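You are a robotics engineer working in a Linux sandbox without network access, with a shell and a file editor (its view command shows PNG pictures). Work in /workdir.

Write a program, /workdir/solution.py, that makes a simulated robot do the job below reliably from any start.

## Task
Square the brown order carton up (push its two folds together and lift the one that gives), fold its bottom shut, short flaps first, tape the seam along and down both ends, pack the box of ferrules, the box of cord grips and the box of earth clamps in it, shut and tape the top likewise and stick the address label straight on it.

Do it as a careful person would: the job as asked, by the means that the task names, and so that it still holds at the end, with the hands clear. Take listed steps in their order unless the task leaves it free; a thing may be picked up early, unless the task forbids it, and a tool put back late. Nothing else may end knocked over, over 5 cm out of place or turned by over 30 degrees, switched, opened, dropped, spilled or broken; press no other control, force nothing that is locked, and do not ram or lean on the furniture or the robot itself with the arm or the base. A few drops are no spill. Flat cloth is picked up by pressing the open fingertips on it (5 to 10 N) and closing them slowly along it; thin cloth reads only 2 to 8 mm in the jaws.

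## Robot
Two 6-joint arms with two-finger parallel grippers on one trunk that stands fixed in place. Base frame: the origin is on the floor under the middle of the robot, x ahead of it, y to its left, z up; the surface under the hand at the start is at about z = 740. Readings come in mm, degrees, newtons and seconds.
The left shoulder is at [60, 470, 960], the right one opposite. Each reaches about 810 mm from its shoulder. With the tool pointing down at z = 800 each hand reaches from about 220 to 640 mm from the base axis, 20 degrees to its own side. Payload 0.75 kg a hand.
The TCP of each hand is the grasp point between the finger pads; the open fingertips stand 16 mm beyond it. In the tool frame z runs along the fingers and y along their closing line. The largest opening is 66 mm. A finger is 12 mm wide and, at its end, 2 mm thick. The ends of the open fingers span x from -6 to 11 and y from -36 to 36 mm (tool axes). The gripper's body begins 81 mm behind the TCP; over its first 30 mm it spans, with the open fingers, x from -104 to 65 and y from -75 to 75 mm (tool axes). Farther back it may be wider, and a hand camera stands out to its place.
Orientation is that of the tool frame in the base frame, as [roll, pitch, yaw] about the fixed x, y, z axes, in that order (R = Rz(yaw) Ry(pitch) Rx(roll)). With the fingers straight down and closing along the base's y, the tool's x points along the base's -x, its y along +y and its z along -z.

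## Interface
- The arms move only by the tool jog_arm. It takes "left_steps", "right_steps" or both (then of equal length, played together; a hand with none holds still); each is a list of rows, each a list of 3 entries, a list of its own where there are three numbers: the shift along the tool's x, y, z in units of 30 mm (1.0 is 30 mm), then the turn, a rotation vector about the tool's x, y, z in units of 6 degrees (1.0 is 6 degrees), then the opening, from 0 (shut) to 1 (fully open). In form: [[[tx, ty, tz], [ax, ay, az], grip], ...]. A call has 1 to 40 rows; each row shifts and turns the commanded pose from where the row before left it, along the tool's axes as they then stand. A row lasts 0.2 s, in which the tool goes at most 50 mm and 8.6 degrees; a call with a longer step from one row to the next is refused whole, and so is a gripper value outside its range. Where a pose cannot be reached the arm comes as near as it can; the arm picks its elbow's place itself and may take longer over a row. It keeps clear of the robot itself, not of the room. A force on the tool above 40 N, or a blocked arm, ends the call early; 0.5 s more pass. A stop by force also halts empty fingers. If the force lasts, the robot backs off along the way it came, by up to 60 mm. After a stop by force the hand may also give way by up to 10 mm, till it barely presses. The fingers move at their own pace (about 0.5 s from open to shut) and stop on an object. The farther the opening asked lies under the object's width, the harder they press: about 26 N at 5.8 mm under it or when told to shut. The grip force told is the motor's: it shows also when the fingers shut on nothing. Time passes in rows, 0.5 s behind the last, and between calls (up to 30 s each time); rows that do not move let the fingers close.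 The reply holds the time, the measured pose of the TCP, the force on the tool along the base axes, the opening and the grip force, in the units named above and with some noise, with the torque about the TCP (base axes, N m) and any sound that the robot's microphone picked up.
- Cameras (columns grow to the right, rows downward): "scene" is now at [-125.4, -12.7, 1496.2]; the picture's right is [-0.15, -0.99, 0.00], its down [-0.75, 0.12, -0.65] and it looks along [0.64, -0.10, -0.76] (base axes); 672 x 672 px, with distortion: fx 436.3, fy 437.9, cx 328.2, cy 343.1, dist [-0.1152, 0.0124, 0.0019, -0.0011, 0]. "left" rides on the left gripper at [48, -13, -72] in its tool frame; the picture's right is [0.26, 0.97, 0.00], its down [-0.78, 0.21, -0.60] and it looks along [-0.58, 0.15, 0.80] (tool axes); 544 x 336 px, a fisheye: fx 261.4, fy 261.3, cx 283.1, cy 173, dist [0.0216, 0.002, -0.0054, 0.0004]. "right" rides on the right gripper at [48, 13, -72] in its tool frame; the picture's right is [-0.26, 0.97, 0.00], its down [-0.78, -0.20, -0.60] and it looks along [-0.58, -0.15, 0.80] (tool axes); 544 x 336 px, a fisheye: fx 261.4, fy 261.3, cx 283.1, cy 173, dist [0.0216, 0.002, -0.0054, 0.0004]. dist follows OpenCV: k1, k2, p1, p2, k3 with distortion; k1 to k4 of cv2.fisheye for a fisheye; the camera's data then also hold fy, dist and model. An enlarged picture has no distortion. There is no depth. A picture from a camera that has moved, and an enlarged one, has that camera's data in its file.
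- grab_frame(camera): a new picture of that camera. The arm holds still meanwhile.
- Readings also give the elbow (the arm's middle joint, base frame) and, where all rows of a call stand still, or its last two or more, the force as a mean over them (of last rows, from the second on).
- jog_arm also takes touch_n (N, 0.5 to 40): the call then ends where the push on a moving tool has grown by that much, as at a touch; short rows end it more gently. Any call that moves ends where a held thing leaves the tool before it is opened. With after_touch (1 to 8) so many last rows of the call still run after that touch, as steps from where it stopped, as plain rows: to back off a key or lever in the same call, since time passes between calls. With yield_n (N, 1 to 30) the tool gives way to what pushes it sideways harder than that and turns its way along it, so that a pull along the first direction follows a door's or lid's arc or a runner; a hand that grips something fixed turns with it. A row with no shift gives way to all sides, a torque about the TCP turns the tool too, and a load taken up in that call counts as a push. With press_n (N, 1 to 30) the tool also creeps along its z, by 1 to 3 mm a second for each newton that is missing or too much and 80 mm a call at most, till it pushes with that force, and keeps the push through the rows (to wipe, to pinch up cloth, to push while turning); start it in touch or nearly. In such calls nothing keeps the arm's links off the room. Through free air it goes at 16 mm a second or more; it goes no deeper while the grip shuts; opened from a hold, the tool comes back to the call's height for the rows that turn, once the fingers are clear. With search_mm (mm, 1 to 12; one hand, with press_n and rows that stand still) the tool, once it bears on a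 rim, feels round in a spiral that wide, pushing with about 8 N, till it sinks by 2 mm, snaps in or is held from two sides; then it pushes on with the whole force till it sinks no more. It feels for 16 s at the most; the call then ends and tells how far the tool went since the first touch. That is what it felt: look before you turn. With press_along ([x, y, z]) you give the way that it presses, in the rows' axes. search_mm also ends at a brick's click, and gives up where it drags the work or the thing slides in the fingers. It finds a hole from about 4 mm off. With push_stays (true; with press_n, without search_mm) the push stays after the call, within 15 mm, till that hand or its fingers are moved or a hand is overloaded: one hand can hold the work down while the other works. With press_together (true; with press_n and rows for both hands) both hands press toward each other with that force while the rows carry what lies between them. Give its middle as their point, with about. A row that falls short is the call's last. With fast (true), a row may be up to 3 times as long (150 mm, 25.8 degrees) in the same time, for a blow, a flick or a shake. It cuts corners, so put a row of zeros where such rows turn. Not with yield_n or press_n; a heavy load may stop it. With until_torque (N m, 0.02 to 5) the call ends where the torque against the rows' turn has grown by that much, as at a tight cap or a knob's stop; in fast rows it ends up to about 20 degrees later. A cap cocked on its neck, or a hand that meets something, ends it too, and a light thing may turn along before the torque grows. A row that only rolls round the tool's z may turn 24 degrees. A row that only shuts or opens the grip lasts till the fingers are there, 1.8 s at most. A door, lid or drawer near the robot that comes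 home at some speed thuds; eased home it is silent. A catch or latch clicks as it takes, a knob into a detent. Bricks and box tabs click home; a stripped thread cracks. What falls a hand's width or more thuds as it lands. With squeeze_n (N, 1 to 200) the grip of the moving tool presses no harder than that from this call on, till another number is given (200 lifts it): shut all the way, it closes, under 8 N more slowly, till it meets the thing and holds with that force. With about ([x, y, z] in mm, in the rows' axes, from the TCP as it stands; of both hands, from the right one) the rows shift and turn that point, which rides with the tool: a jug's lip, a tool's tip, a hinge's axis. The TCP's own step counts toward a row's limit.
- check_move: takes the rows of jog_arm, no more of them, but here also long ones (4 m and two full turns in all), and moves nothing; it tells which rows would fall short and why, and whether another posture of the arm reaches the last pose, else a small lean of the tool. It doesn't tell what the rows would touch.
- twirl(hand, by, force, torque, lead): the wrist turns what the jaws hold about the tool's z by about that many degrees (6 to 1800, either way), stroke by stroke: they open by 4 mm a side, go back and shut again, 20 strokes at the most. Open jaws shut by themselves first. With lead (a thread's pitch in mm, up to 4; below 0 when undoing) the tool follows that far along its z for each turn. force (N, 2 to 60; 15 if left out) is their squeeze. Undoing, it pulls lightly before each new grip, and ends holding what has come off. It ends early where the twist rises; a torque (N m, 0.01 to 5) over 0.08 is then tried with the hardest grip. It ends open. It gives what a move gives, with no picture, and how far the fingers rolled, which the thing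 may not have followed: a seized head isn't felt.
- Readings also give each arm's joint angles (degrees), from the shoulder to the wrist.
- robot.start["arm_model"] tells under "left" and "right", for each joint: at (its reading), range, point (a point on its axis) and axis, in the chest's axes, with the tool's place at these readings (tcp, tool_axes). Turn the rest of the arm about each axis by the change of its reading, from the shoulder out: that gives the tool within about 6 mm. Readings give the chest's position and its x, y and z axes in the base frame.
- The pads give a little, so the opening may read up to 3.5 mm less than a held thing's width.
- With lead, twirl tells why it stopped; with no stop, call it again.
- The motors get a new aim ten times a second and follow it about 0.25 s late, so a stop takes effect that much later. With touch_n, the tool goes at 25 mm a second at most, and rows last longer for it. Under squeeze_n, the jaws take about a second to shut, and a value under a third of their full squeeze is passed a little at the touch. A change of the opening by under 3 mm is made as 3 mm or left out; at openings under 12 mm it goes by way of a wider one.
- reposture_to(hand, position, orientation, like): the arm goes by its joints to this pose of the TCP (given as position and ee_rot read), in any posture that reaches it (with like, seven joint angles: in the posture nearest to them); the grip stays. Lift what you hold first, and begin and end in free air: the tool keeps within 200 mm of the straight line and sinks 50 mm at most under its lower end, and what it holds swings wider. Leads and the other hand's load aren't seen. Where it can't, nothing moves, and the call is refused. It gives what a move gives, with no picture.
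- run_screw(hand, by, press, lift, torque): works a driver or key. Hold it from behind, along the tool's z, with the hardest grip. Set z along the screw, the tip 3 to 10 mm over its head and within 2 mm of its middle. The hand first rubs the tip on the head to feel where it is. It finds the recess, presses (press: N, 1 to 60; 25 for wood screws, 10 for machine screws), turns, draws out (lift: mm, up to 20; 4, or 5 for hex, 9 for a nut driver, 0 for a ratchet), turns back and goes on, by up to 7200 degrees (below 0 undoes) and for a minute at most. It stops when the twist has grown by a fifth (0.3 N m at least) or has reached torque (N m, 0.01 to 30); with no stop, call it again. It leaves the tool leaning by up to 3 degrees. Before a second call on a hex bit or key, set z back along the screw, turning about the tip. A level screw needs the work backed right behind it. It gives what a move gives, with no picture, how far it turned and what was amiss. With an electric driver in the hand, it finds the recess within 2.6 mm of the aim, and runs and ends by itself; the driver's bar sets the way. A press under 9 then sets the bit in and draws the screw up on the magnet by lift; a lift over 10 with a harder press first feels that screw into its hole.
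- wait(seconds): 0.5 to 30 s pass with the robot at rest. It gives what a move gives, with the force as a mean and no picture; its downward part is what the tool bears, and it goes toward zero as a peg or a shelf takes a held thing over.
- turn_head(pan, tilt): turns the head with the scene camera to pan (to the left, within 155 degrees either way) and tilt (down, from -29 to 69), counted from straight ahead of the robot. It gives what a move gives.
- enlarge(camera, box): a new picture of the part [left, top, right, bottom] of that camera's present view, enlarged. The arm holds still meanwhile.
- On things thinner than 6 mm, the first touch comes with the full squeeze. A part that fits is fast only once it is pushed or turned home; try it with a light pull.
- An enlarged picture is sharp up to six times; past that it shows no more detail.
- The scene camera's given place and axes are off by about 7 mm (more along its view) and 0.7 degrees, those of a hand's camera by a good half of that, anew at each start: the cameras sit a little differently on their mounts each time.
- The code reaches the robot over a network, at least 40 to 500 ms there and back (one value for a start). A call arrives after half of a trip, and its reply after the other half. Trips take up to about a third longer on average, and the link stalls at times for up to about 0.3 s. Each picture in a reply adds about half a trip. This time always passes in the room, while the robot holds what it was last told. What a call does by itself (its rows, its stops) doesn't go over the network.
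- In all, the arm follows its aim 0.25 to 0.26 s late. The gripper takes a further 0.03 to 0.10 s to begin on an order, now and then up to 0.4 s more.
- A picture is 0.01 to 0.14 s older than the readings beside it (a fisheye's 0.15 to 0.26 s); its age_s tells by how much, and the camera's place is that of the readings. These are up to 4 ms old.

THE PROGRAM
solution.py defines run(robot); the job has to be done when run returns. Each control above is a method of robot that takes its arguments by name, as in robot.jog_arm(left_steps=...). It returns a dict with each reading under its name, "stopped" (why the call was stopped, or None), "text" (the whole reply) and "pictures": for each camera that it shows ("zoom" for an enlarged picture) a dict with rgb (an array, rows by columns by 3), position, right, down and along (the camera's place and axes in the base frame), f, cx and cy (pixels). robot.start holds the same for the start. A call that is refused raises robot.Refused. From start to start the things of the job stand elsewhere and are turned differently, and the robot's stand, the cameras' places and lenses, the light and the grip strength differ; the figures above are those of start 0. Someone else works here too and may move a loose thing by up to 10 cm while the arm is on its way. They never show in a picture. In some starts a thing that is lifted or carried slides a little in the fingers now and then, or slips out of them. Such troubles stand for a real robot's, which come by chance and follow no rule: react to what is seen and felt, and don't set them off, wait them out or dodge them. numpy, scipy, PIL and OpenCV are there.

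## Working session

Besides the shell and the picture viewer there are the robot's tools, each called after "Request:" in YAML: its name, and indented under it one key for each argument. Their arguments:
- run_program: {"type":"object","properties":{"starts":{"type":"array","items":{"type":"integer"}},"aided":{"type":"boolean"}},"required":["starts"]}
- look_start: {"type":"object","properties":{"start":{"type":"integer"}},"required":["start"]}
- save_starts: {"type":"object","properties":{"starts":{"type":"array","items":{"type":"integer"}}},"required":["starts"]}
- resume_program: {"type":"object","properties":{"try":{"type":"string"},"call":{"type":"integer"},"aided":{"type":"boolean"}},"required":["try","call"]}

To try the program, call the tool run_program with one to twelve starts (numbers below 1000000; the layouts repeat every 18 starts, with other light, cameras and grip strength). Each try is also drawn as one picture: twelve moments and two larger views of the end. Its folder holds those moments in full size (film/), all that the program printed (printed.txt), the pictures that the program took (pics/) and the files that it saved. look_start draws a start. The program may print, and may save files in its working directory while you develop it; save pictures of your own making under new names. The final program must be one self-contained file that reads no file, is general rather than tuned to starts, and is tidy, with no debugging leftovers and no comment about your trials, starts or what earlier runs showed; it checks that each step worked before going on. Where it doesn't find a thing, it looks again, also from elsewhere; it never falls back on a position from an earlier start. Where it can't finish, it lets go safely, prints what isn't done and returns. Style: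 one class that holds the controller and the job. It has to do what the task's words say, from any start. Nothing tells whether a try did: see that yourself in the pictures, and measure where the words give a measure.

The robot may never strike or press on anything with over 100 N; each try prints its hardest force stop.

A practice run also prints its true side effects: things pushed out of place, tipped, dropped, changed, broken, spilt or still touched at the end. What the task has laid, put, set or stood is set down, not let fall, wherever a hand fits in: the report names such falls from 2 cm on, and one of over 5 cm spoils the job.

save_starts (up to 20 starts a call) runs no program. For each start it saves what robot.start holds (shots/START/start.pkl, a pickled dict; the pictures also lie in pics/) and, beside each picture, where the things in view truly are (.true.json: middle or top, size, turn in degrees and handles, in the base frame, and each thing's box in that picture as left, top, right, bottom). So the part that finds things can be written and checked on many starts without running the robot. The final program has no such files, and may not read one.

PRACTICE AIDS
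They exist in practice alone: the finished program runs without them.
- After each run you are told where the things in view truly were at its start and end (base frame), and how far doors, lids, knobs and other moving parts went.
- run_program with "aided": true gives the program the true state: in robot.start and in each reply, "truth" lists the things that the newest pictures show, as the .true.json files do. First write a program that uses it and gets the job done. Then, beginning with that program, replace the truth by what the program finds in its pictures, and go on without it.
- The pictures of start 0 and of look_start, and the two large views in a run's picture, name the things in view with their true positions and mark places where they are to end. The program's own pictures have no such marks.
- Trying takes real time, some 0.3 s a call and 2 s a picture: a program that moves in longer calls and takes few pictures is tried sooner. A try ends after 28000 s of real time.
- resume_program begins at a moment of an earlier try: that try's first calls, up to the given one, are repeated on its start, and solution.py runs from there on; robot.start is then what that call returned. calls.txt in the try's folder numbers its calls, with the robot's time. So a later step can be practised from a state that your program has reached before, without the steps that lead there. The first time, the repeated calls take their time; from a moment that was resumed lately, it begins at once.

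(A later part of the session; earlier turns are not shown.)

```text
truly, at the end (base frame, mm): brown order carton middle [379.0, -87.0, 797.0], turned -12.0 degrees; box of ferrules middle [437.0, -185.0, 768.0], turned 81.0 degrees; brown order carton inside top [364.0, -157.0, 748.0], turned -12.0 degrees; box of cord grips middle [380.0, -178.0, 768.0], turned 81.0 degrees; box of earth clamps middle [321.0, -159.0, 767.0], turned 81.0 degrees; address label middle [370.0, -126.0, 855.0], turned -103.0 degrees; brown order carton back top flap middle [363.0, -194.0, 854.0], turned to 89.2 degrees (shut 90.0, open 0.0); brown order carton back wall middle [356.0, -229.0, 797.0], turned to 92.7 degrees (shut 90.0, open 0.0); green tape gun middle [483.0, -534.0, 769.0], turned 1.0 degrees; brown order carton right top flap middle [432.0, -173.0, 849.0], turned to 90.0 degrees (shut 90.0, open 0.0); brown order carton left top flap middle [303.0, -143.0, 849.0], turned to 90.0 degrees (shut 90.0, open 0.0); orange work t-shirt middle [573.0, 419.0, 780.0], its own corners (two of the hem, then the upper outer ends) [[451.0, 422.0, 742.0], [582.0, 431.0, 742.0], [475.0, 306.0, 749.0], [487.0, 483.0, 741.0]], the middle of its top edge [688.0, 393.0, 745.0], 14% lying open; brown order carton front top flap middle [372.0, -122.0, 853.0], turned to 90.3 degrees (shut 90.0, open 0.0); brown order carton right wall middle [467.0, -179.0, 797.0], turned to 87.3 degrees (shut 90.0, open 0.0); brown order carton left wall middle [268.0, -137.0, 797.0], turned to 87.3 degrees (shut 90.0, open 0.0); brown order carton back bottom flap middle [363.0, -194.0, 742.0], turned to 90.0 degrees (shut 90.0, open 0.0)
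truly, parts that move: brown order carton back wall turns from 90 (shut) to 0 (open) degrees: 178 at the start, 45 to 178 on the way, 92.7 at the end; brown order carton back top flap turns from 90 (shut) to 0 (open) degrees: 0 at the start, -3.6 to 90.3 on the way, 89.2 at the end; brown order carton back bottom flap turns from 90 (shut) to 0 (open) degrees: 0 at the start, -10.1 to 90.8 on the way, 90 at the end; brown order carton front top flap turns from 90 (shut) to 0 (open) degrees: 0 at the start, -9.4 to 90.4 on the way, 90.3 at the end; brown order carton left wall turns from 90 (shut) to 0 (open) degrees: 2 at the start, 2 to 135.1 on the way, 87.3 at the end; brown order carton left top flap turns from 90 (shut) to 0 (open) degrees: 0 at the start, 0 to 150.3 on the way, 90 at the end; brown order carton front bottom flap turns from 90 (shut) to 0 (open) degrees: 0 at the start, 0 to 90.5 on the way, 90 at the end; brown order carton left bottom flap turns from 90 (shut) to 0 (open) degrees: 0 at the start, 0 to 171.3 on the way, 89.7 at the end
stage 16 real 2356
FAILED #609 the carton is not where the work needs it [('turn_round', 1505), ('shift', 1481)]

start 55: the program ran to its end; ended at 1390 s after 669 calls; force stops 0; side effects: none; picture: runs/105_start55/film.png
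truly, at the start (base frame, mm): brown order carton middle [436.0, -50.0, 742.0], turned -93.0 degrees; box of ferrules middle [349.0, 165.0, 765.0], turned -87.0 degrees; brown order carton inside top [386.0, -48.0, 813.0], turned -93.0 degrees; box of cord grips middle [441.0, 165.0, 766.0], turned -94.0 degrees; box of earth clamps middle [533.0, 165.0, 764.0], turned -88.0 degrees; address label middle [519.0, 340.0, 815.0], turned -106.0 degrees; label feeder middle [551.0, 331.0, 777.0], turned -106.0 degrees; brown order carton left bottom flap middle [350.0, -16.0, 748.0], turned to 0.0 degrees (shut 90.0, open 0.0); brown order carton front bottom flap middle [345.0, -46.0, 742.0], turned to 0.0 degrees (shut 90.0, open 0.0); brown order carton left wall middle [437.0, -20.0, 748.0], turned to 2.0 degrees (shut 90.0, open 0.0); brown order carton back bottom flap middle [338.0, -186.0, 751.0], turned to 0.0 degrees (shut 90.0, open 0.0); brown order carton back wall middle [429.0, -190.0, 751.0], turned to 178.0 degrees (shut 90.0, open 0.0); order tray middle [441.0, 165.0, 745.0], turned -90.0 degrees; brown order carton left top flap middle [525.0, -24.0, 748.0], turned to 0.0 degrees (shut 90.0, open 0.0); brown order carton front top flap middle [527.0, -55.0, 742.0], turned to 0.0 degrees (shut 90.0, open 0.0); brown order carton back top flap middle [520.0, -194.0, 751.0], turned to 0.0 degrees (shut 90.0, open 0.0)
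truly, at the end (base frame, mm): brown order carton middle [371.0, -78.0, 797.0], turned -8.0 degrees; box of ferrules middle [435.0, -151.0, 768.0], turned -97.0 degrees; brown order carton inside top [361.0, -149.0, 748.0], turned -8.0 degrees; box of cord grips middle [377.0, -135.0, 768.0], turned 83.0 degrees; box of earth clamps middle [312.0, -139.0, 767.0], turned 81.0 degrees; address label middle [364.0, -117.0, 855.0], turned -101.0 degrees; brown order carton back top flap middle [357.0, -185.0, 853.0], turned to 90.1 degrees (shut 90.0, open 0.0); green tape gun middle [456.0, -387.0, 769.0], turned 15.0 degrees; brown order carton back wall middle [352.0, -220.0, 797.0], turned to 90.3 degrees (shut 90.0, open 0.0); brown order carton left top flap middle [296.0, -139.0, 847.0], turned to 92.9 degrees (shut 90.0, open 0.0); brown order carton right top flap middle [427.0, -158.0, 848.0], turned to 92.6 degrees (shut 90.0, open 0.0); label feeder middle [551.0, 331.0, 777.0], turned -106.0 degrees; brown order carton front top flap middle [366.0, -113.0, 853.0], turned to 90.5 degrees (shut 90.0, open 0.0); brown order carton left wall middle [261.0, -134.0, 797.0], turned to 89.7 degrees (shut 90.0, open 0.0); brown order carton back bottom flap middle [357.0, -185.0, 742.0], turned to 90.0 degrees (shut 90.0, open 0.0); brown order carton right wall middle [462.0, -163.0, 797.0], turned to 89.7 degrees (shut 90.0, open 0.0)
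truly, parts that move: brown order carton left bottom flap turns from 90 (shut) to 0 (open) degrees: 0 at the start, 0 to 159.3 on the way, 89.7 at the end; brown order carton front bottom flap turns from 90 (shut) to 0 (open) degrees: 0 at the start, 0 to 91.2 on the way, 90 at the end; brown order carton left wall turns from 90 (shut) to 0 (open) degrees: 2 at the start, 2 to 135 on the way, 89.7 at the end; brown order carton back bottom flap turns from 90 (shut) to 0 (open) degrees: 0 at the start, -11.1 to 91.4 on the way, 90 at the end; brown order carton back wall turns from 90 (shut) to 0 (open) degrees: 178 at the start, 45 to 178 on the way, 90.3 at the end; brown order carton left top flap turns from 90 (shut) to 0 (open) degrees: 0 at the start, -2.6 to 150.1 on the way, 92.9 at the end; brown order carton front top flap turns from 90 (shut) to 0 (open) degrees: 0 at the start, -0.5 to 91.1 on the way, 90.5 at the end; brown order carton back top flap turns from 90 (shut) to 0 (open) degrees: 0 at the start, -1.2 to 91 on the way, 90.1 at the end
stage 16 real 2354

start 57: the program ran to its end; ended at 1438 s after 700 calls; force stops 0; side effects: none; picture: runs/105_start57/film.png
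truly, at the start (base frame, mm): brown order carton middle [385.0, -100.0, 742.0], turned -75.0 degrees; box of ferrules middle [299.0, 115.0, 765.0], turned -87.0 degrees; brown order carton inside top [337.0, -113.0, 813.0], turned -75.0 degrees; box of cord grips middle [391.0, 115.0, 766.0], turned -94.0 degrees; box of earth clamps middle [483.0, 115.0, 764.0], turned -88.0 degrees; address label middle [470.0, 266.0, 815.0], turned -87.0 degrees; brown order carton left bottom flap middle [293.0, -93.0, 748.0], turned to 0.0 degrees (shut 90.0, open 0.0); brown order carton left wall middle [377.0, -71.0, 748.0], turned to 2.0 degrees (shut 90.0, open 0.0); brown order carton front bottom flap middle [297.0, -124.0, 742.0], turned to 0.0 degrees (shut 90.0, open 0.0); brown order carton back bottom flap middle [333.0, -259.0, 751.0], turned to 0.0 degrees (shut 90.0, open 0.0); brown order carton back wall middle [421.0, -235.0, 751.0], turned to 178.0 degrees (shut 90.0, open 0.0); brown order carton left top flap middle [462.0, -48.0, 748.0], turned to 0.0 degrees (shut 90.0, open 0.0); order tray middle [391.0, 115.0, 745.0], turned -90.0 degrees; brown order carton front top flap middle [473.0, -76.0, 742.0], turned to 0.0 degrees (shut 90.0, open 0.0); brown order carton back top flap middle [510.0, -211.0, 751.0], turned to 0.0 degrees (shut 90.0, open 0.0); label feeder middle [503.0, 268.0, 777.0], turned -87.0 degrees
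truly, at the end (base frame, mm): brown order carton middle [353.0, -75.0, 797.0], turned -8.0 degrees; box of ferrules middle [419.0, -145.0, 768.0], turned 83.0 degrees; brown order carton inside top [344.0, -146.0, 748.0], turned -8.0 degrees; box of cord grips middle [361.0, -133.0, 768.0], turned 83.0 degrees; box of earth clamps middle [299.0, -137.0, 767.0], turned 82.0 degrees; address label middle [348.0, -115.0, 855.0], turned -98.0 degrees; brown order carton back top flap middle [340.0, -182.0, 853.0], turned to 90.0 degrees (shut 90.0, open 0.0); brown order carton back wall middle [336.0, -218.0, 797.0], turned to 90.6 degrees (shut 90.0, open 0.0); green tape gun middle [508.0, -469.0, 769.0], turned 2.0 degrees; brown order carton right top flap middle [410.0, -155.0, 848.0], turned to 92.1 degrees (shut 90.0, open 0.0); brown order carton left top flap middle [279.0, -137.0, 847.0], turned to 92.7 degrees (shut 90.0, open 0.0); orange work t-shirt middle [573.0, 519.0, 780.0], its own corners (two of the hem, then the upper outer ends) [[451.0, 522.0, 742.0], [582.0, 531.0, 742.0], [475.0, 406.0, 749.0], [488.0, 583.0, 741.0]], the middle of its top edge [688.0, 493.0, 745.0], 14% lying open; label feeder middle [503.0, 268.0, 777.0], turned -87.0 degrees; brown order carton front top flap middle [349.0, -110.0, 853.0], turned to 90.5 degrees (shut 90.0, open 0.0); brown order carton right wall middle [445.0, -160.0, 797.0], turned to 89.4 degrees (shut 90.0, open 0.0); brown order carton back bottom flap middle [340.0, -182.0, 742.0], turned to 90.0 degrees (shut 90.0, open 0.0)
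truly, parts that move: brown order carton left bottom flap turns from 90 (shut) to 0 (open) degrees: 0 at the start, 0 to 163.9 on the way, 89.7 at the end; brown order carton left wall turns from 90 (shut) to 0 (open) degrees: 2 at the start, 2 to 135 on the way, 89.4 at the end; brown order carton front bottom flap turns from 90 (shut) to 0 (open) degrees: 0 at the start, 0 to 91.4 on the way, 90 at the end; brown order carton back bottom flap turns from 90 (shut) to 0 (open) degrees: 0 at the start, -11.5 to 91.9 on the way, 90 at the end; brown order carton back wall turns from 90 (shut) to 0 (open) degrees: 178 at the start, 45 to 178 on the way, 90.6 at the end; brown order carton left top flap turns from 90 (shut) to 0 (open) degrees: 0 at the start, -1.5 to 150.4 on the way, 92.7 at the end; brown order carton front top flap turns from 90 (shut) to 0 (open) degrees: 0 at the start, -0.4 to 91.2 on the way, 90.5 at the end; brown order carton back top flap turns from 90 (shut) to 0 (open) degrees: 0 at the start, -0.1 to 90.9 on the way, 90 at the end
stage 16 real 2292

start 58: the program ran to its end; ended at 1655 s after 752 calls; force stops 0; side effects: none; picture: runs/105_start58/film.png
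truly, at the start (base frame, mm): box of ferrules middle [399.0, 15.0, 765.0], turned -87.0 degrees; brown order carton inside top [464.0, -185.0, 813.0], turned -88.0 degrees; box of cord grips middle [491.0, 15.0, 766.0], turned -94.0 degrees; box of earth clamps middle [583.0, 15.0, 764.0], turned -88.0 degrees; address label middle [609.0, 163.0, 815.0], turned -86.0 degrees; brown order carton left bottom flap middle [425.0, -156.0, 748.0], turned to 0.0 degrees (shut 90.0, open 0.0); brown order carton front bottom flap middle [422.0, -186.0, 742.0], turned to 0.0 degrees (shut 90.0, open 0.0); brown order carton back bottom flap middle [426.0, -326.0, 751.0], turned to 0.0 degrees (shut 90.0, open 0.0); brown order carton left wall middle [512.0, -153.0, 748.0], turned to 2.0 degrees (shut 90.0, open 0.0); brown order carton back wall middle [517.0, -323.0, 751.0], turned to 178.0 degrees (shut 90.0, open 0.0); order tray middle [491.0, 15.0, 745.0], turned -90.0 degrees; brown order carton left top flap middle [600.0, -151.0, 748.0], turned to 0.0 degrees (shut 90.0, open 0.0); brown order carton front top flap middle [604.0, -181.0, 742.0], turned to 0.0 degrees (shut 90.0, open 0.0)
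truly, at the end (base frame, mm): brown order carton middle [394.0, -91.0, 797.0], turned -10.0 degrees; box of ferrules middle [455.0, -192.0, 768.0], turned 83.0 degrees; brown order carton inside top [381.0, -162.0, 748.0], turned -10.0 degrees; box of cord grips middle [398.0, -185.0, 768.0], turned 82.0 degrees; box of earth clamps middle [341.0, -166.0, 767.0], turned -99.0 degrees; address label middle [390.0, -128.0, 855.0], turned -104.0 degrees; brown order carton back top flap middle [381.0, -198.0, 853.0], turned to 89.4 degrees (shut 90.0, open 0.0); brown order carton back wall middle [375.0, -233.0, 797.0], turned to 92.8 degrees (shut 90.0, open 0.0); brown order carton left top flap middle [319.0, -149.0, 847.0], turned to 94.1 degrees (shut 90.0, open 0.0); brown order carton right top flap middle [449.0, -176.0, 849.0], turned to 90.1 degrees (shut 90.0, open 0.0); brown order carton front top flap middle [388.0, -126.0, 853.0], turned to 90.4 degrees (shut 90.0, open 0.0); brown order carton left wall middle [284.0, -144.0, 797.0], turned to 87.2 degrees (shut 90.0, open 0.0); brown order carton back bottom flap middle [381.0, -198.0, 742.0], turned to 90.0 degrees (shut 90.0, open 0.0); brown order carton right wall middle [485.0, -180.0, 797.0], turned to 87.2 degrees (shut 90.0, open 0.0); green tape gun middle [590.0, -550.0, 769.0], turned 5.0 degrees
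truly, parts that move: brown order carton left bottom flap turns from 90 (shut) to 0 (open) degrees: 0 at the start, 0 to 162.2 on the way, 89.7 at the end; brown order carton front bottom flap turns from 90 (shut) to 0 (open) degrees: 0 at the start, 0 to 90.5 on the way, 90 at the end; brown order carton back bottom flap turns from 90 (shut) to 0 (open) degrees: 0 at the start, -10.2 to 90.8 on the way, 90 at the end; brown order carton left wall turns from 90 (shut) to 0 (open) degrees: 2 at the start, 2 to 135.1 on the way, 87.2 at the end; brown order carton back wall turns from 90 (shut) to 0 (open) degrees: 178 at the start, 45 to 178 on the way, 92.8 at the end; brown order carton left top flap turns from 90 (shut) to 0 (open) degrees: 0 at the start, 0 to 160 on the way, 94.1 at the end; brown order carton front top flap turns from 90 (shut) to 0 (open) degrees: 0 at the start, -8.6 to 90.6 on the way, 90.4 at the end; brown order carton right bottom flap turns from 90 (shut) to 0 (open) degrees: -0 at the start, -0 to 160.8 on the way, 89.9 at the end
stage 16 real 2480

start 59: the program ran to its end; ended at 1440 s after 682 calls; force stops 0; side effects: none; picture: runs/105_start59/film.png
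truly, at the start (base frame, mm): brown order carton middle [473.0, -53.0, 742.0], turned -110.0 degrees; box of ferrules middle [562.0, 168.0, 765.0], turned 92.0 degrees; brown order carton inside top [427.0, -36.0, 813.0], turned -110.0 degrees; box of cord grips middle [470.0, 170.0, 766.0], turned 85.0 degrees; box of earth clamps middle [378.0, 173.0, 764.0], turned 91.0 degrees; address label middle [459.0, 330.0, 815.0], turned -90.0 degrees; label feeder middle [492.0, 330.0, 777.0], turned -90.0 degrees; order tray middle [470.0, 170.0, 745.0], turned 89.0 degrees; brown order carton back bottom flap middle [340.0, -154.0, 751.0], turned to 0.0 degrees (shut 90.0, open 0.0); brown order carton front bottom flap middle [387.0, -22.0, 742.0], turned to 0.0 degrees (shut 90.0, open 0.0); brown order carton left bottom flap middle [401.0, 5.0, 748.0], turned to 0.0 degrees (shut 90.0, open 0.0); brown order carton back wall middle [426.0, -185.0, 751.0], turned to 178.0 degrees (shut 90.0, open 0.0); brown order carton left wall middle [483.0, -24.0, 748.0], turned to 2.0 degrees (shut 90.0, open 0.0); orange work t-shirt middle [573.0, 569.0, 780.0], its own corners (two of the hem, then the upper outer ends) [[451.0, 572.0, 742.0], [582.0, 581.0, 742.0], [475.0, 456.0, 749.0], [488.0, 633.0, 741.0]], the middle of its top edge [688.0, 543.0, 745.0], 14% lying open; brown order carton back top flap middle [513.0, -215.0, 751.0], turned to 0.0 degrees (shut 90.0, open 0.0); brown order carton left top flap middle [566.0, -54.0, 748.0], turned to 0.0 degrees (shut 90.0, open 0.0)
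truly, at the end (base frame, mm): brown order carton middle [358.0, -80.0, 797.0], turned -9.0 degrees; box of ferrules middle [423.0, -154.0, 768.0], turned -99.0 degrees; brown order carton inside top [347.0, -151.0, 748.0], turned -9.0 degrees; box of cord grips middle [367.0, -138.0, 768.0], turned -98.0 degrees; box of earth clamps middle [302.0, -143.0, 767.0], turned 83.0 degrees; address label middle [352.0, -114.0, 855.0], turned -101.0 degrees; green tape gun middle [452.0, -428.0, 769.0], turned 2.0 degrees; brown order carton back top flap middle [345.0, -188.0, 853.0], turned to 89.6 degrees (shut 90.0, open 0.0); brown order carton back wall middle [339.0, -223.0, 797.0], turned to 91.6 degrees (shut 90.0, open 0.0); label feeder middle [492.0, 330.0, 777.0], turned -90.0 degrees; brown order carton right top flap middle [414.0, -163.0, 849.0], turned to 90.6 degrees (shut 90.0, open 0.0); brown order carton left top flap middle [283.0, -140.0, 848.0], turned to 91.3 degrees (shut 90.0, open 0.0); orange work t-shirt middle [573.0, 569.0, 780.0], its own corners (two of the hem, then the upper outer ends) [[451.0, 572.0, 742.0], [582.0, 581.0, 742.0], [475.0, 456.0, 749.0], [488.0, 633.0, 741.0]], the middle of its top edge [688.0, 543.0, 745.0], 14% lying open; brown order carton front top flap middle [352.0, -116.0, 853.0], turned to 90.4 degrees (shut 90.0, open 0.0); brown order carton left wall middle [248.0, -135.0, 797.0], turned to 88.4 degrees (shut 90.0, open 0.0); brown order carton right wall middle [449.0, -168.0, 797.0], turned to 88.4 degrees (shut 90.0, open 0.0)
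truly, parts that move: brown order carton back bottom flap turns from 90 (shut) to 0 (open) degrees: 0 at the start, -10.8 to 91 on the way, 90 at the end; brown order carton front bottom flap turns from 90 (shut) to 0 (open) degrees: 0 at the start, 0 to 90.6 on the way, 90 at the end; brown order carton left bottom flap turns from 90 (shut) to 0 (open) degrees: 0 at the start, 0 to 161.9 on the way, 89.7 at the end; brown order carton back wall turns from 90 (shut) to 0 (open) degrees: 178 at the start, 45 to 178 on the way, 91.6 at the end; brown order carton left wall turns from 90 (shut) to 0 (open) degrees: 2 at the start, 2 to 135 on the way, 88.4 at the end; brown order carton back top flap turns from 90 (shut) to 0 (open) degrees: 0 at the start, -2.7 to 90.5 on the way, 89.6 at the end; brown order carton left top flap turns from 90 (shut) to 0 (open) degrees: 0 at the start, -3.3 to 150 on the way, 91.3 at the end; brown order carton right bottom flap turns from 90 (shut) to 0 (open) degrees: -0 at the start, -0 to 159.3 on the way, 90 at the end
stage 16 real 2240

start 65: the program ran to its end; ended at 1681 s after 684 calls; force stops 0; side effects: none; picture: runs/105_start65/film.png
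truly, at the start (base frame, mm): brown order carton middle [381.0, -2.0, 742.0], turned -110.0 degrees; box of ferrules middle [299.0, 215.0, 765.0], turned -87.0 degrees; brown order carton inside top [335.0, 15.0, 813.0], turned -110.0 degrees; box of cord grips middle [391.0, 215.0, 766.0], turned -94.0 degrees; box of earth clamps middle [483.0, 215.0, 764.0], turned -88.0 degrees; address label middle [508.0, 384.0, 815.0], turned -93.0 degrees; brown order carton back bottom flap middle [247.0, -101.0, 751.0], turned to 0.0 degrees (shut 90.0, open 0.0); brown order carton front bottom flap middle [296.0, 30.0, 742.0], turned to 0.0 degrees (shut 90.0, open 0.0); brown order carton left bottom flap middle [310.0, 57.0, 748.0], turned to 0.0 degrees (shut 90.0, open 0.0); brown order carton back wall middle [332.0, -133.0, 751.0], turned to 178.0 degrees (shut 90.0, open 0.0); brown order carton left wall middle [392.0, 26.0, 748.0], turned to 2.0 degrees (shut 90.0, open 0.0); brown order carton back top flap middle [418.0, -165.0, 751.0], turned to 0.0 degrees (shut 90.0, open 0.0); brown order carton front top flap middle [467.0, -34.0, 742.0], turned to 0.0 degrees (shut 90.0, open 0.0); brown order carton left top flap middle [474.0, -4.0, 748.0], turned to 0.0 degrees (shut 90.0, open 0.0); label feeder middle [541.0, 382.0, 777.0], turned -93.0 degrees; order tray middle [391.0, 215.0, 745.0], turned -90.0 degrees
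truly, at the end (base frame, mm): brown order carton middle [351.0, -61.0, 797.0], turned -6.0 degrees; box of ferrules middle [419.0, -133.0, 768.0], turned -95.0 degrees; brown order carton inside top [343.0, -133.0, 748.0], turned -6.0 degrees; box of cord grips middle [361.0, -119.0, 768.0], turned 86.0 degrees; box of earth clamps middle [298.0, -122.0, 767.0], turned -96.0 degrees; address label middle [349.0, -98.0, 855.0], turned -100.0 degrees; green tape gun middle [418.0, -368.0, 769.0], turned 4.0 degrees; brown order carton back top flap middle [344.0, -169.0, 853.0], turned to 89.4 degrees (shut 90.0, open 0.0); brown order carton back wall middle [341.0, -205.0, 797.0], turned to 92.3 degrees (shut 90.0, open 0.0); label feeder middle [541.0, 382.0, 777.0], turned -93.0 degrees; brown order carton right top flap middle [411.0, -141.0, 849.0], turned to 90.0 degrees (shut 90.0, open 0.0); brown order carton left top flap middle [280.0, -125.0, 849.0], turned to 90.1 degrees (shut 90.0, open 0.0); brown order carton front top flap middle [347.0, -97.0, 853.0], turned to 90.3 degrees (shut 90.0, open 0.0); orange work t-shirt middle [573.0, 619.0, 780.0], its own corners (two of the hem, then the upper outer ends) [[451.0, 622.0, 742.0], [582.0, 631.0, 742.0], [475.0, 506.0, 749.0], [488.0, 683.0, 741.0]], the middle of its top edge [688.0, 593.0, 745.0], 14% lying open; order tray middle [391.0, 215.0, 745.0], turned -90.0 degrees; brown order carton left wall middle [244.0, -122.0, 797.0], turned to 87.7 degrees (shut 90.0, open 0.0)
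truly, parts that move: brown order carton back bottom flap turns from 90 (shut) to 0 (open) degrees: 0 at the start, -10.9 to 90.8 on the way, 90 at the end; brown order carton front bottom flap turns from 90 (shut) to 0 (open) degrees: 0 at the start, -0.1 to 90.5 on the way, 90 at the end; brown order carton left bottom flap turns from 90 (shut) to 0 (open) degrees: 0 at the start, 0 to 159.8 on the way, 89.7 at the end; brown order carton back wall turns from 90 (shut) to 0 (open) degrees: 178 at the start, 45 to 178 on the way, 92.3 at the end; brown order carton left wall turns from 90 (shut) to 0 (open) degrees: 2 at the start, 2 to 135 on the way, 87.7 at the end; brown order carton back top flap turns from 90 (shut) to 0 (open) degrees: 0 at the start, -1.5 to 90.3 on the way, 89.4 at the end; brown order carton front top flap turns from 90 (shut) to 0 (open) degrees: 0 at the start, 0 to 90.6 on the way, 90.3 at the end; brown order carton left top flap turns from 90 (shut) to 0 (open) degrees: 0 at the start, -2.6 to 150.1 on the way, 90.1 at the end
stage 16 real 2465
FAILED #545 a hand was stopped [('turn_round', 1508), ('swivel', 1497), ('move', 412)]
FAILED #568 a hand was stopped [('turn_round', 1508), ('swivel', 1497), ('move', 412)]

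start 66: the program ran to its end; ended at 1634 s after 727 calls; force stops 0; side effects: none; picture: runs/105_start66/film.png
truly, at the start (base frame, mm): box of ferrules middle [346.0, 65.0, 765.0], turned -87.0 degrees; brown order carton inside top [405.0, -150.0, 813.0], turned -79.0 degrees; box of cord grips middle [438.0, 64.0, 766.0], turned -94.0 degrees; box of earth clamps middle [530.0, 64.0, 764.0], turned -88.0 degrees; address label middle [511.0, 224.0, 815.0], turned -59.0 degrees; brown order carton left bottom flap middle [362.0, -127.0, 748.0], turned to 0.0 degrees (shut 90.0, open 0.0); brown order carton front bottom flap middle [364.0, -157.0, 742.0], turned to 0.0 degrees (shut 90.0, open 0.0); brown order carton left wall middle [448.0, -111.0, 748.0], turned to 2.0 degrees (shut 90.0, open 0.0); brown order carton back bottom flap middle [390.0, -295.0, 751.0], turned to 0.0 degrees (shut 90.0, open 0.0); order tray middle [438.0, 64.0, 745.0], turned -90.0 degrees; brown order carton back wall middle [480.0, -278.0, 751.0], turned to 178.0 degrees (shut 90.0, open 0.0); brown order carton left top flap middle [534.0, -95.0, 748.0], turned to 0.0 degrees (shut 90.0, open 0.0); brown order carton front top flap middle [544.0, -124.0, 742.0], turned to 0.0 degrees (shut 90.0, open 0.0); brown order carton back top flap middle [569.0, -262.0, 751.0], turned to 0.0 degrees (shut 90.0, open 0.0); label feeder middle [540.0, 241.0, 777.0], turned -59.0 degrees
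truly, at the end (base frame, mm): brown order carton middle [361.0, -77.0, 797.0], turned -5.0 degrees; box of ferrules middle [427.0, -170.0, 768.0], turned 87.0 degrees; brown order carton inside top [354.0, -148.0, 748.0], turned -5.0 degrees; box of cord grips middle [369.0, -167.0, 768.0], turned 88.0 degrees; box of earth clamps middle [306.0, -154.0, 767.0], turned -96.0 degrees; address label middle [360.0, -116.0, 855.0], turned -97.0 degrees; green tape gun middle [471.0, -468.0, 769.0], turned 8.0 degrees; brown order carton back top flap middle [356.0, -185.0, 853.0], turned to 89.5 degrees (shut 90.0, open 0.0); brown order carton back wall middle [352.0, -220.0, 797.0], turned to 92.3 degrees (shut 90.0, open 0.0); brown order carton left top flap middle [291.0, -141.0, 849.0], turned to 90.0 degrees (shut 90.0, open 0.0); brown order carton right top flap middle [422.0, -156.0, 849.0], turned to 90.0 degrees (shut 90.0, open 0.0); brown order carton front top flap middle [357.0, -113.0, 853.0], turned to 90.3 degrees (shut 90.0, open 0.0); brown order carton left wall middle [255.0, -139.0, 797.0], turned to 87.7 degrees (shut 90.0, open 0.0); brown order carton back bottom flap middle [356.0, -185.0, 742.0], turned to 90.0 degrees (shut 90.0, open 0.0); brown order carton right wall middle [458.0, -158.0, 797.0], turned to 87.7 degrees (shut 90.0, open 0.0); orange work t-shirt middle [623.0, 469.0, 780.0], its own corners (two of the hem, then the upper outer ends) [[501.0, 472.0, 742.0], [632.0, 481.0, 742.0], [525.0, 356.0, 749.0], [538.0, 533.0, 741.0]], the middle of its top edge [738.0, 443.0, 745.0], 14% lying open
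truly, parts that move: brown order carton left bottom flap turns from 90 (shut) to 0 (open) degrees: 0 at the start, 0 to 158.2 on the way, 89.7 at the end; brown order carton front bottom flap turns from 90 (shut) to 0 (open) degrees: 0 at the start, 0 to 90.4 on the way, 90 at the end; brown order carton left wall turns from 90 (shut) to 0 (open) degrees: 2 at the start, 2 to 135 on the way, 87.7 at the end; brown order carton back bottom flap turns from 90 (shut) to 0 (open) degrees: 0 at the start, -10.7 to 90.7 on the way, 90 at the end; brown order carton back wall turns from 90 (shut) to 0 (open) degrees: 178 at the start, 45 to 178 on the way, 92.3 at the end; brown order carton left top flap turns from 90 (shut) to 0 (open) degrees: 0 at the start, -2.4 to 150.2 on the way, 90 at the end; brown order carton front top flap turns from 90 (shut) to 0 (open) degrees: 0 at the start, -8.2 to 90.6 on the way, 90.3 at the end; brown order carton back top flap turns from 90 (shut) to 0 (open) degrees: 0 at the start, -0.5 to 90.4 on the way, 89.5 at the end
stage 16 real 2492

start 67: the program ran to its end; ended at 1807 s after 783 calls; force stops 0; side effects: none; picture: runs/105_start67/film.png
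truly, at the start (base frame, mm): brown order carton middle [391.0, -241.0, 742.0], turned -111.0 degrees; box of ferrules middle [285.0, -22.0, 765.0], turned -88.0 degrees; brown order carton inside top [345.0, -223.0, 813.0], turned -111.0 degrees; box of cord grips middle [377.0, -23.0, 766.0], turned -95.0 degrees; box of earth clamps middle [469.0, -24.0, 764.0], turned -89.0 degrees; address label middle [437.0, 147.0, 815.0], turned -96.0 degrees; order tray middle [377.0, -23.0, 745.0], turned -91.0 degrees; label feeder middle [470.0, 143.0, 777.0], turned -96.0 degrees; brown order carton left wall middle [402.0, -213.0, 748.0], turned to 2.0 degrees (shut 90.0, open 0.0); brown order carton left top flap middle [483.0, -245.0, 748.0], turned to 0.0 degrees (shut 90.0, open 0.0); brown order carton front top flap middle [476.0, -275.0, 742.0], turned to 0.0 degrees (shut 90.0, open 0.0); brown order carton back wall middle [340.0, -372.0, 751.0], turned to 178.0 degrees (shut 90.0, open 0.0); brown order carton left bottom flap middle [321.0, -181.0, 748.0], turned to 0.0 degrees (shut 90.0, open 0.0); brown order carton back top flap middle [425.0, -405.0, 751.0], turned to 0.0 degrees (shut 90.0, open 0.0); brown order carton front bottom flap middle [306.0, -208.0, 742.0], turned to 0.0 degrees (shut 90.0, open 0.0); brown order carton back bottom flap middle [255.0, -338.0, 751.0], turned to 0.0 degrees (shut 90.0, open 0.0)
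truly, at the end (base frame, mm): brown order carton middle [373.0, -131.0, 797.0], turned -10.0 degrees; box of ferrules middle [433.0, -230.0, 768.0], turned 81.0 degrees; brown order carton inside top [360.0, -202.0, 748.0], turned -10.0 degrees; box of cord grips middle [375.0, -222.0, 768.0], turned 82.0 degrees; box of earth clamps middle [312.0, -202.0, 767.0], turned 79.0 degrees; address label middle [368.0, -170.0, 855.0], turned -103.0 degrees; brown order carton back top flap middle [360.0, -239.0, 854.0], turned to 89.2 degrees (shut 90.0, open 0.0); green tape gun middle [352.0, -600.0, 769.0], turned 9.0 degrees; brown order carton back wall middle [353.0, -274.0, 797.0], turned to 92.7 degrees (shut 90.0, open 0.0); brown order carton left top flap middle [298.0, -189.0, 849.0], turned to 90.0 degrees (shut 90.0, open 0.0); brown order carton right top flap middle [428.0, -216.0, 849.0], turned to 90.0 degrees (shut 90.0, open 0.0); brown order carton front top flap middle [366.0, -166.0, 853.0], turned to 90.3 degrees (shut 90.0, open 0.0); orange work t-shirt middle [523.0, 369.0, 780.0], its own corners (two of the hem, then the upper outer ends) [[401.0, 372.0, 742.0], [532.0, 381.0, 742.0], [425.0, 256.0, 749.0], [438.0, 433.0, 741.0]], the middle of its top edge [638.0, 343.0, 745.0], 14% lying open; brown order carton left wall middle [263.0, -185.0, 797.0], turned to 87.3 degrees (shut 90.0, open 0.0); brown order carton right wall middle [463.0, -221.0, 797.0], turned to 87.3 degrees (shut 90.0, open 0.0); brown order carton back bottom flap middle [360.0, -239.0, 742.0], turned to 90.0 degrees (shut 90.0, open 0.0)
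truly, parts that move: brown order carton left wall turns from 90 (shut) to 0 (open) degrees: 2 at the start, 2 to 135.1 on the way, 87.3 at the end; brown order carton left top flap turns from 90 (shut) to 0 (open) degrees: 0 at the start, -1.5 to 150.2 on the way, 90 at the end; brown order carton front top flap turns from 90 (shut) to 0 (open) degrees: 0 at the start, -8.5 to 90.5 on the way, 90.3 at the end; brown order carton back wall turns from 90 (shut) to 0 (open) degrees: 178 at the start, 45 to 178 on the way, 92.7 at the end; brown order carton left bottom flap turns from 90 (shut) to 0 (open) degrees: 0 at the start, 0 to 157.9 on the way, 89.7 at the end; brown order carton back top flap turns from 90 (shut) to 0 (open) degrees: 0 at the start, -0.9 to 90.3 on the way, 89.2 at the end; brown order carton front bottom flap turns from 90 (shut) to 0 (open) degrees: 0 at the start, 0 to 90.3 on the way, 90 at the end; brown order carton back bottom flap turns from 90 (shut) to 0 (open) degrees: 0 at the start, -9.5 to 90.4 on the way, 90 at the end
stage 16 real 2615

start 69: the program ran to its end; ended at 1874 s after 735 calls; force stops 0; side effects: none; picture: runs/105_start69/film.png
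truly, at the start (base frame, mm): box of ferrules middle [364.0, 34.0, 765.0], turned 1.0 degrees; brown order carton inside top [473.0, -144.0, 813.0], turned -102.0 degrees; box of cord grips middle [367.0, 126.0, 766.0], turned -6.0 degrees; box of earth clamps middle [371.0, 218.0, 764.0], turned 0.0 degrees; address label middle [555.0, 249.0, 815.0], turned -101.0 degrees; order tray middle [367.0, 126.0, 745.0], turned -2.0 degrees; brown order carton left bottom flap middle [443.0, -106.0, 748.0], turned to 0.0 degrees (shut 90.0, open 0.0); brown order carton front bottom flap middle [433.0, -135.0, 742.0], turned to 0.0 degrees (shut 90.0, open 0.0); brown order carton back bottom flap middle [403.0, -272.0, 751.0], turned to 0.0 degrees (shut 90.0, open 0.0); brown order carton left wall middle [528.0, -125.0, 748.0], turned to 2.0 degrees (shut 90.0, open 0.0); brown order carton back wall middle [492.0, -291.0, 751.0], turned to 178.0 degrees (shut 90.0, open 0.0); label feeder middle [587.0, 243.0, 777.0], turned -101.0 degrees; brown order carton left top flap middle [614.0, -144.0, 748.0], turned to 0.0 degrees (shut 90.0, open 0.0); brown order carton front top flap middle [611.0, -174.0, 742.0], turned to 0.0 degrees (shut 90.0, open 0.0); brown order carton back top flap middle [582.0, -311.0, 751.0], turned to 0.0 degrees (shut 90.0, open 0.0)
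truly, at the end (base frame, mm): brown order carton middle [366.0, -100.0, 797.0], turned -6.0 degrees; box of ferrules middle [431.0, -197.0, 768.0], turned -94.0 degrees; brown order carton inside top [358.0, -171.0, 748.0], turned -6.0 degrees; box of cord grips middle [373.0, -184.0, 768.0], turned 87.0 degrees; box of earth clamps middle [310.0, -178.0, 767.0], turned -92.0 degrees; address label middle [366.0, -139.0, 855.0], turned -98.0 degrees; brown order carton back top flap middle [360.0, -208.0, 853.0], turned to 89.3 degrees (shut 90.0, open 0.0); green tape gun middle [445.0, -511.0, 769.0], turned 7.0 degrees; brown order carton back wall middle [356.0, -243.0, 797.0], turned to 92.7 degrees (shut 90.0, open 0.0); brown order carton left top flap middle [296.0, -163.0, 849.0], turned to 90.0 degrees (shut 90.0, open 0.0); brown order carton right top flap middle [427.0, -181.0, 849.0], turned to 90.0 degrees (shut 90.0, open 0.0); brown order carton front top flap middle [362.0, -136.0, 853.0], turned to 90.3 degrees (shut 90.0, open 0.0); brown order carton left wall middle [260.0, -160.0, 797.0], turned to 87.3 degrees (shut 90.0, open 0.0); brown order carton back bottom flap middle [360.0, -208.0, 742.0], turned to 90.0 degrees (shut 90.0, open 0.0); brown order carton right wall middle [462.0, -183.0, 797.0], turned to 87.3 degrees (shut 90.0, open 0.0); orange work t-shirt middle [623.0, 469.0, 780.0], its own corners (two of the hem, then the upper outer ends) [[501.0, 472.0, 742.0], [632.0, 481.0, 742.0], [525.0, 356.0, 749.0], [538.0, 533.0, 741.0]], the middle of its top edge [738.0, 443.0, 745.0], 14% lying open
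truly, parts that move: brown order carton left bottom flap turns from 90 (shut) to 0 (open) degrees: 0 at the start, -0.1 to 162.4 on the way, 89.7 at the end; brown order carton front bottom flap turns from 90 (shut) to 0 (open) degrees: 0 at the start, 0 to 90.5 on the way, 90 at the end; brown order carton back bottom flap turns from 90 (shut) to 0 (open) degrees: 0 at the start, -10.3 to 91 on the way, 90 at the end; brown order carton left wall turns from 90 (shut) to 0 (open) degrees: 2 at the start, 2 to 135.1 on the way, 87.3 at the end; brown order carton back wall turns from 90 (shut) to 0 (open) degrees: 178 at the start, 45 to 178 on the way, 92.7 at the end; brown order carton left top flap turns from 90 (shut) to 0 (open) degrees: 0 at the start, -1.5 to 150.3 on the way, 90 at the end; brown order carton front top flap turns from 90 (shut) to 0 (open) degrees: 0 at the start, -8.4 to 90.4 on the way, 90.3 at the end; brown order carton back top flap turns from 90 (shut) to 0 (open) degrees: 0 at the start, 0 to 90.3 on the way, 89.3 at the end
stage 16 real 2811

start 70: the program ran to its end; ended at 931 s after 352 calls; force stops 0; side effects: oc gun is still touched; picture: runs/105_start70/film.png
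truly, at the start (base frame, mm): brown order carton middle [394.0, -192.0, 742.0], turned -98.0 degrees; box of ferrules middle [299.0, 15.0, 765.0], turned -87.0 degrees; brown order carton inside top [345.0, -185.0, 813.0], turned -98.0 degrees; box of cord grips middle [391.0, 15.0, 766.0], turned -94.0 degrees; box of earth clamps middle [483.0, 15.0, 764.0], turned -88.0 degrees; address label middle [464.0, 169.0, 815.0], turned -75.0 degrees; brown order carton back top flap middle [466.0, -343.0, 751.0], turned to 0.0 degrees (shut 90.0, open 0.0); brown order carton back wall middle [375.0, -330.0, 751.0], turned to 178.0 degrees (shut 90.0, open 0.0); brown order carton front top flap middle [485.0, -204.0, 742.0], turned to 0.0 degrees (shut 90.0, open 0.0); brown order carton left top flap middle [485.0, -174.0, 748.0], turned to 0.0 degrees (shut 90.0, open 0.0); brown order carton left wall middle [399.0, -162.0, 748.0], turned to 2.0 degrees (shut 90.0, open 0.0); green tape gun middle [421.0, -510.0, 769.0], turned 11.0 degrees; brown order carton back bottom flap middle [285.0, -318.0, 751.0], turned to 0.0 degrees (shut 90.0, open 0.0); brown order carton front bottom flap middle [304.0, -179.0, 742.0], turned to 0.0 degrees (shut 90.0, open 0.0); brown order carton left bottom flap middle [312.0, -150.0, 748.0], turned to 0.0 degrees (shut 90.0, open 0.0); carton leaflet middle [715.0, -135.0, 873.0], turned -85.0 degrees
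truly, at the end (base frame, mm): brown order carton middle [351.0, -89.0, 866.0], turned 172.0 degrees; box of ferrules middle [319.0, 5.0, 765.0], turned -99.0 degrees; brown order carton inside top [341.0, -160.0, 916.0], turned 172.0 degrees; box of cord grips middle [404.0, -24.0, 766.0], turned -102.0 degrees; box of earth clamps middle [496.0, -33.0, 764.0], turned -95.0 degrees; address label middle [464.0, 169.0, 815.0], turned -75.0 degrees; green tape gun middle [349.0, -453.0, 1034.0], turned 1.0 degrees; brown order carton back bottom flap middle [330.0, -195.0, 922.0], turned to 89.7 degrees (shut 90.0, open 0.0); brown order carton back wall middle [325.0, -230.0, 866.0], turned to 92.5 degrees (shut 90.0, open 0.0); brown order carton left bottom flap middle [404.0, -167.0, 916.0], turned to 94.0 degrees (shut 90.0, open 0.0); brown order carton right bottom flap middle [272.0, -152.0, 915.0], turned to 95.4 degrees (shut 90.0, open 0.0); brown order carton front bottom flap middle [346.0, -124.0, 923.0], turned to 89.2 degrees (shut 90.0, open 0.0); brown order carton back top flap middle [325.0, -230.0, 775.0], turned to 0.3 degrees (shut 90.0, open 0.0); brown order carton left wall middle [439.0, -174.0, 866.0], turned to 87.5 degrees (shut 90.0, open 0.0); brown order carton right wall middle [237.0, -145.0, 866.0], turned to 87.5 degrees (shut 90.0, open 0.0); orange work t-shirt middle [573.0, 419.0, 780.0], its own corners (two of the hem, then the upper outer ends) [[451.0, 422.0, 742.0], [582.0, 431.0, 742.0], [475.0, 306.0, 749.0], [488.0, 483.0, 741.0]], the middle of its top edge [688.0, 393.0, 745.0], 14% lying open
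truly, parts that move: brown order carton back top flap turns from 90 (shut) to 0 (open) degrees: 0 at the start, -0.8 to 3.8 on the way, 0.3 at the end; brown order carton back wall turns from 90 (shut) to 0 (open) degrees: 178 at the start, 45 to 178 on the way, 92.5 at the end; brown order carton front top flap turns from 90 (shut) to 0 (open) degrees: 0 at the start, -8.9 to 6.6 on the way, 3.8 at the end; brown order carton left top flap turns from 90 (shut) to 0 (open) degrees: 0 at the start, 0 to 1.1 on the way, 1 at the end; brown order carton left wall turns from 90 (shut) to 0 (open) degrees: 2 at the start, 2 to 135 on the way, 87.5 at the end; brown order carton back bottom flap turns from 90 (shut) to 0 (open) degrees: 0 at the start, -10.6 to 90.8 on the way, 89.7 at the end; brown order carton front bottom flap turns from 90 (shut) to 0 (open) degrees: 0 at the start, 0 to 90.5 on the way, 89.2 at the end; brown order carton left bottom flap turns from 90 (shut) to 0 (open) degrees: 0 at the start, 0 to 160.8 on the way, 94 at the end
stage 5 real 1511
FAILED #299 the right hand cannot reach [ 376. -533.  754.] [('put_gun_back', 1349), ('move', 408)]
FAILED #346 a thing does not stay where it is seen [('turn_round', 1505), ('shift', 1479), ('carry', 1461), ('
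FAILED #351 the right hand cannot reach [ 376. -533.  754.] [('put_gun_back', 1349), ('move', 408)]
```

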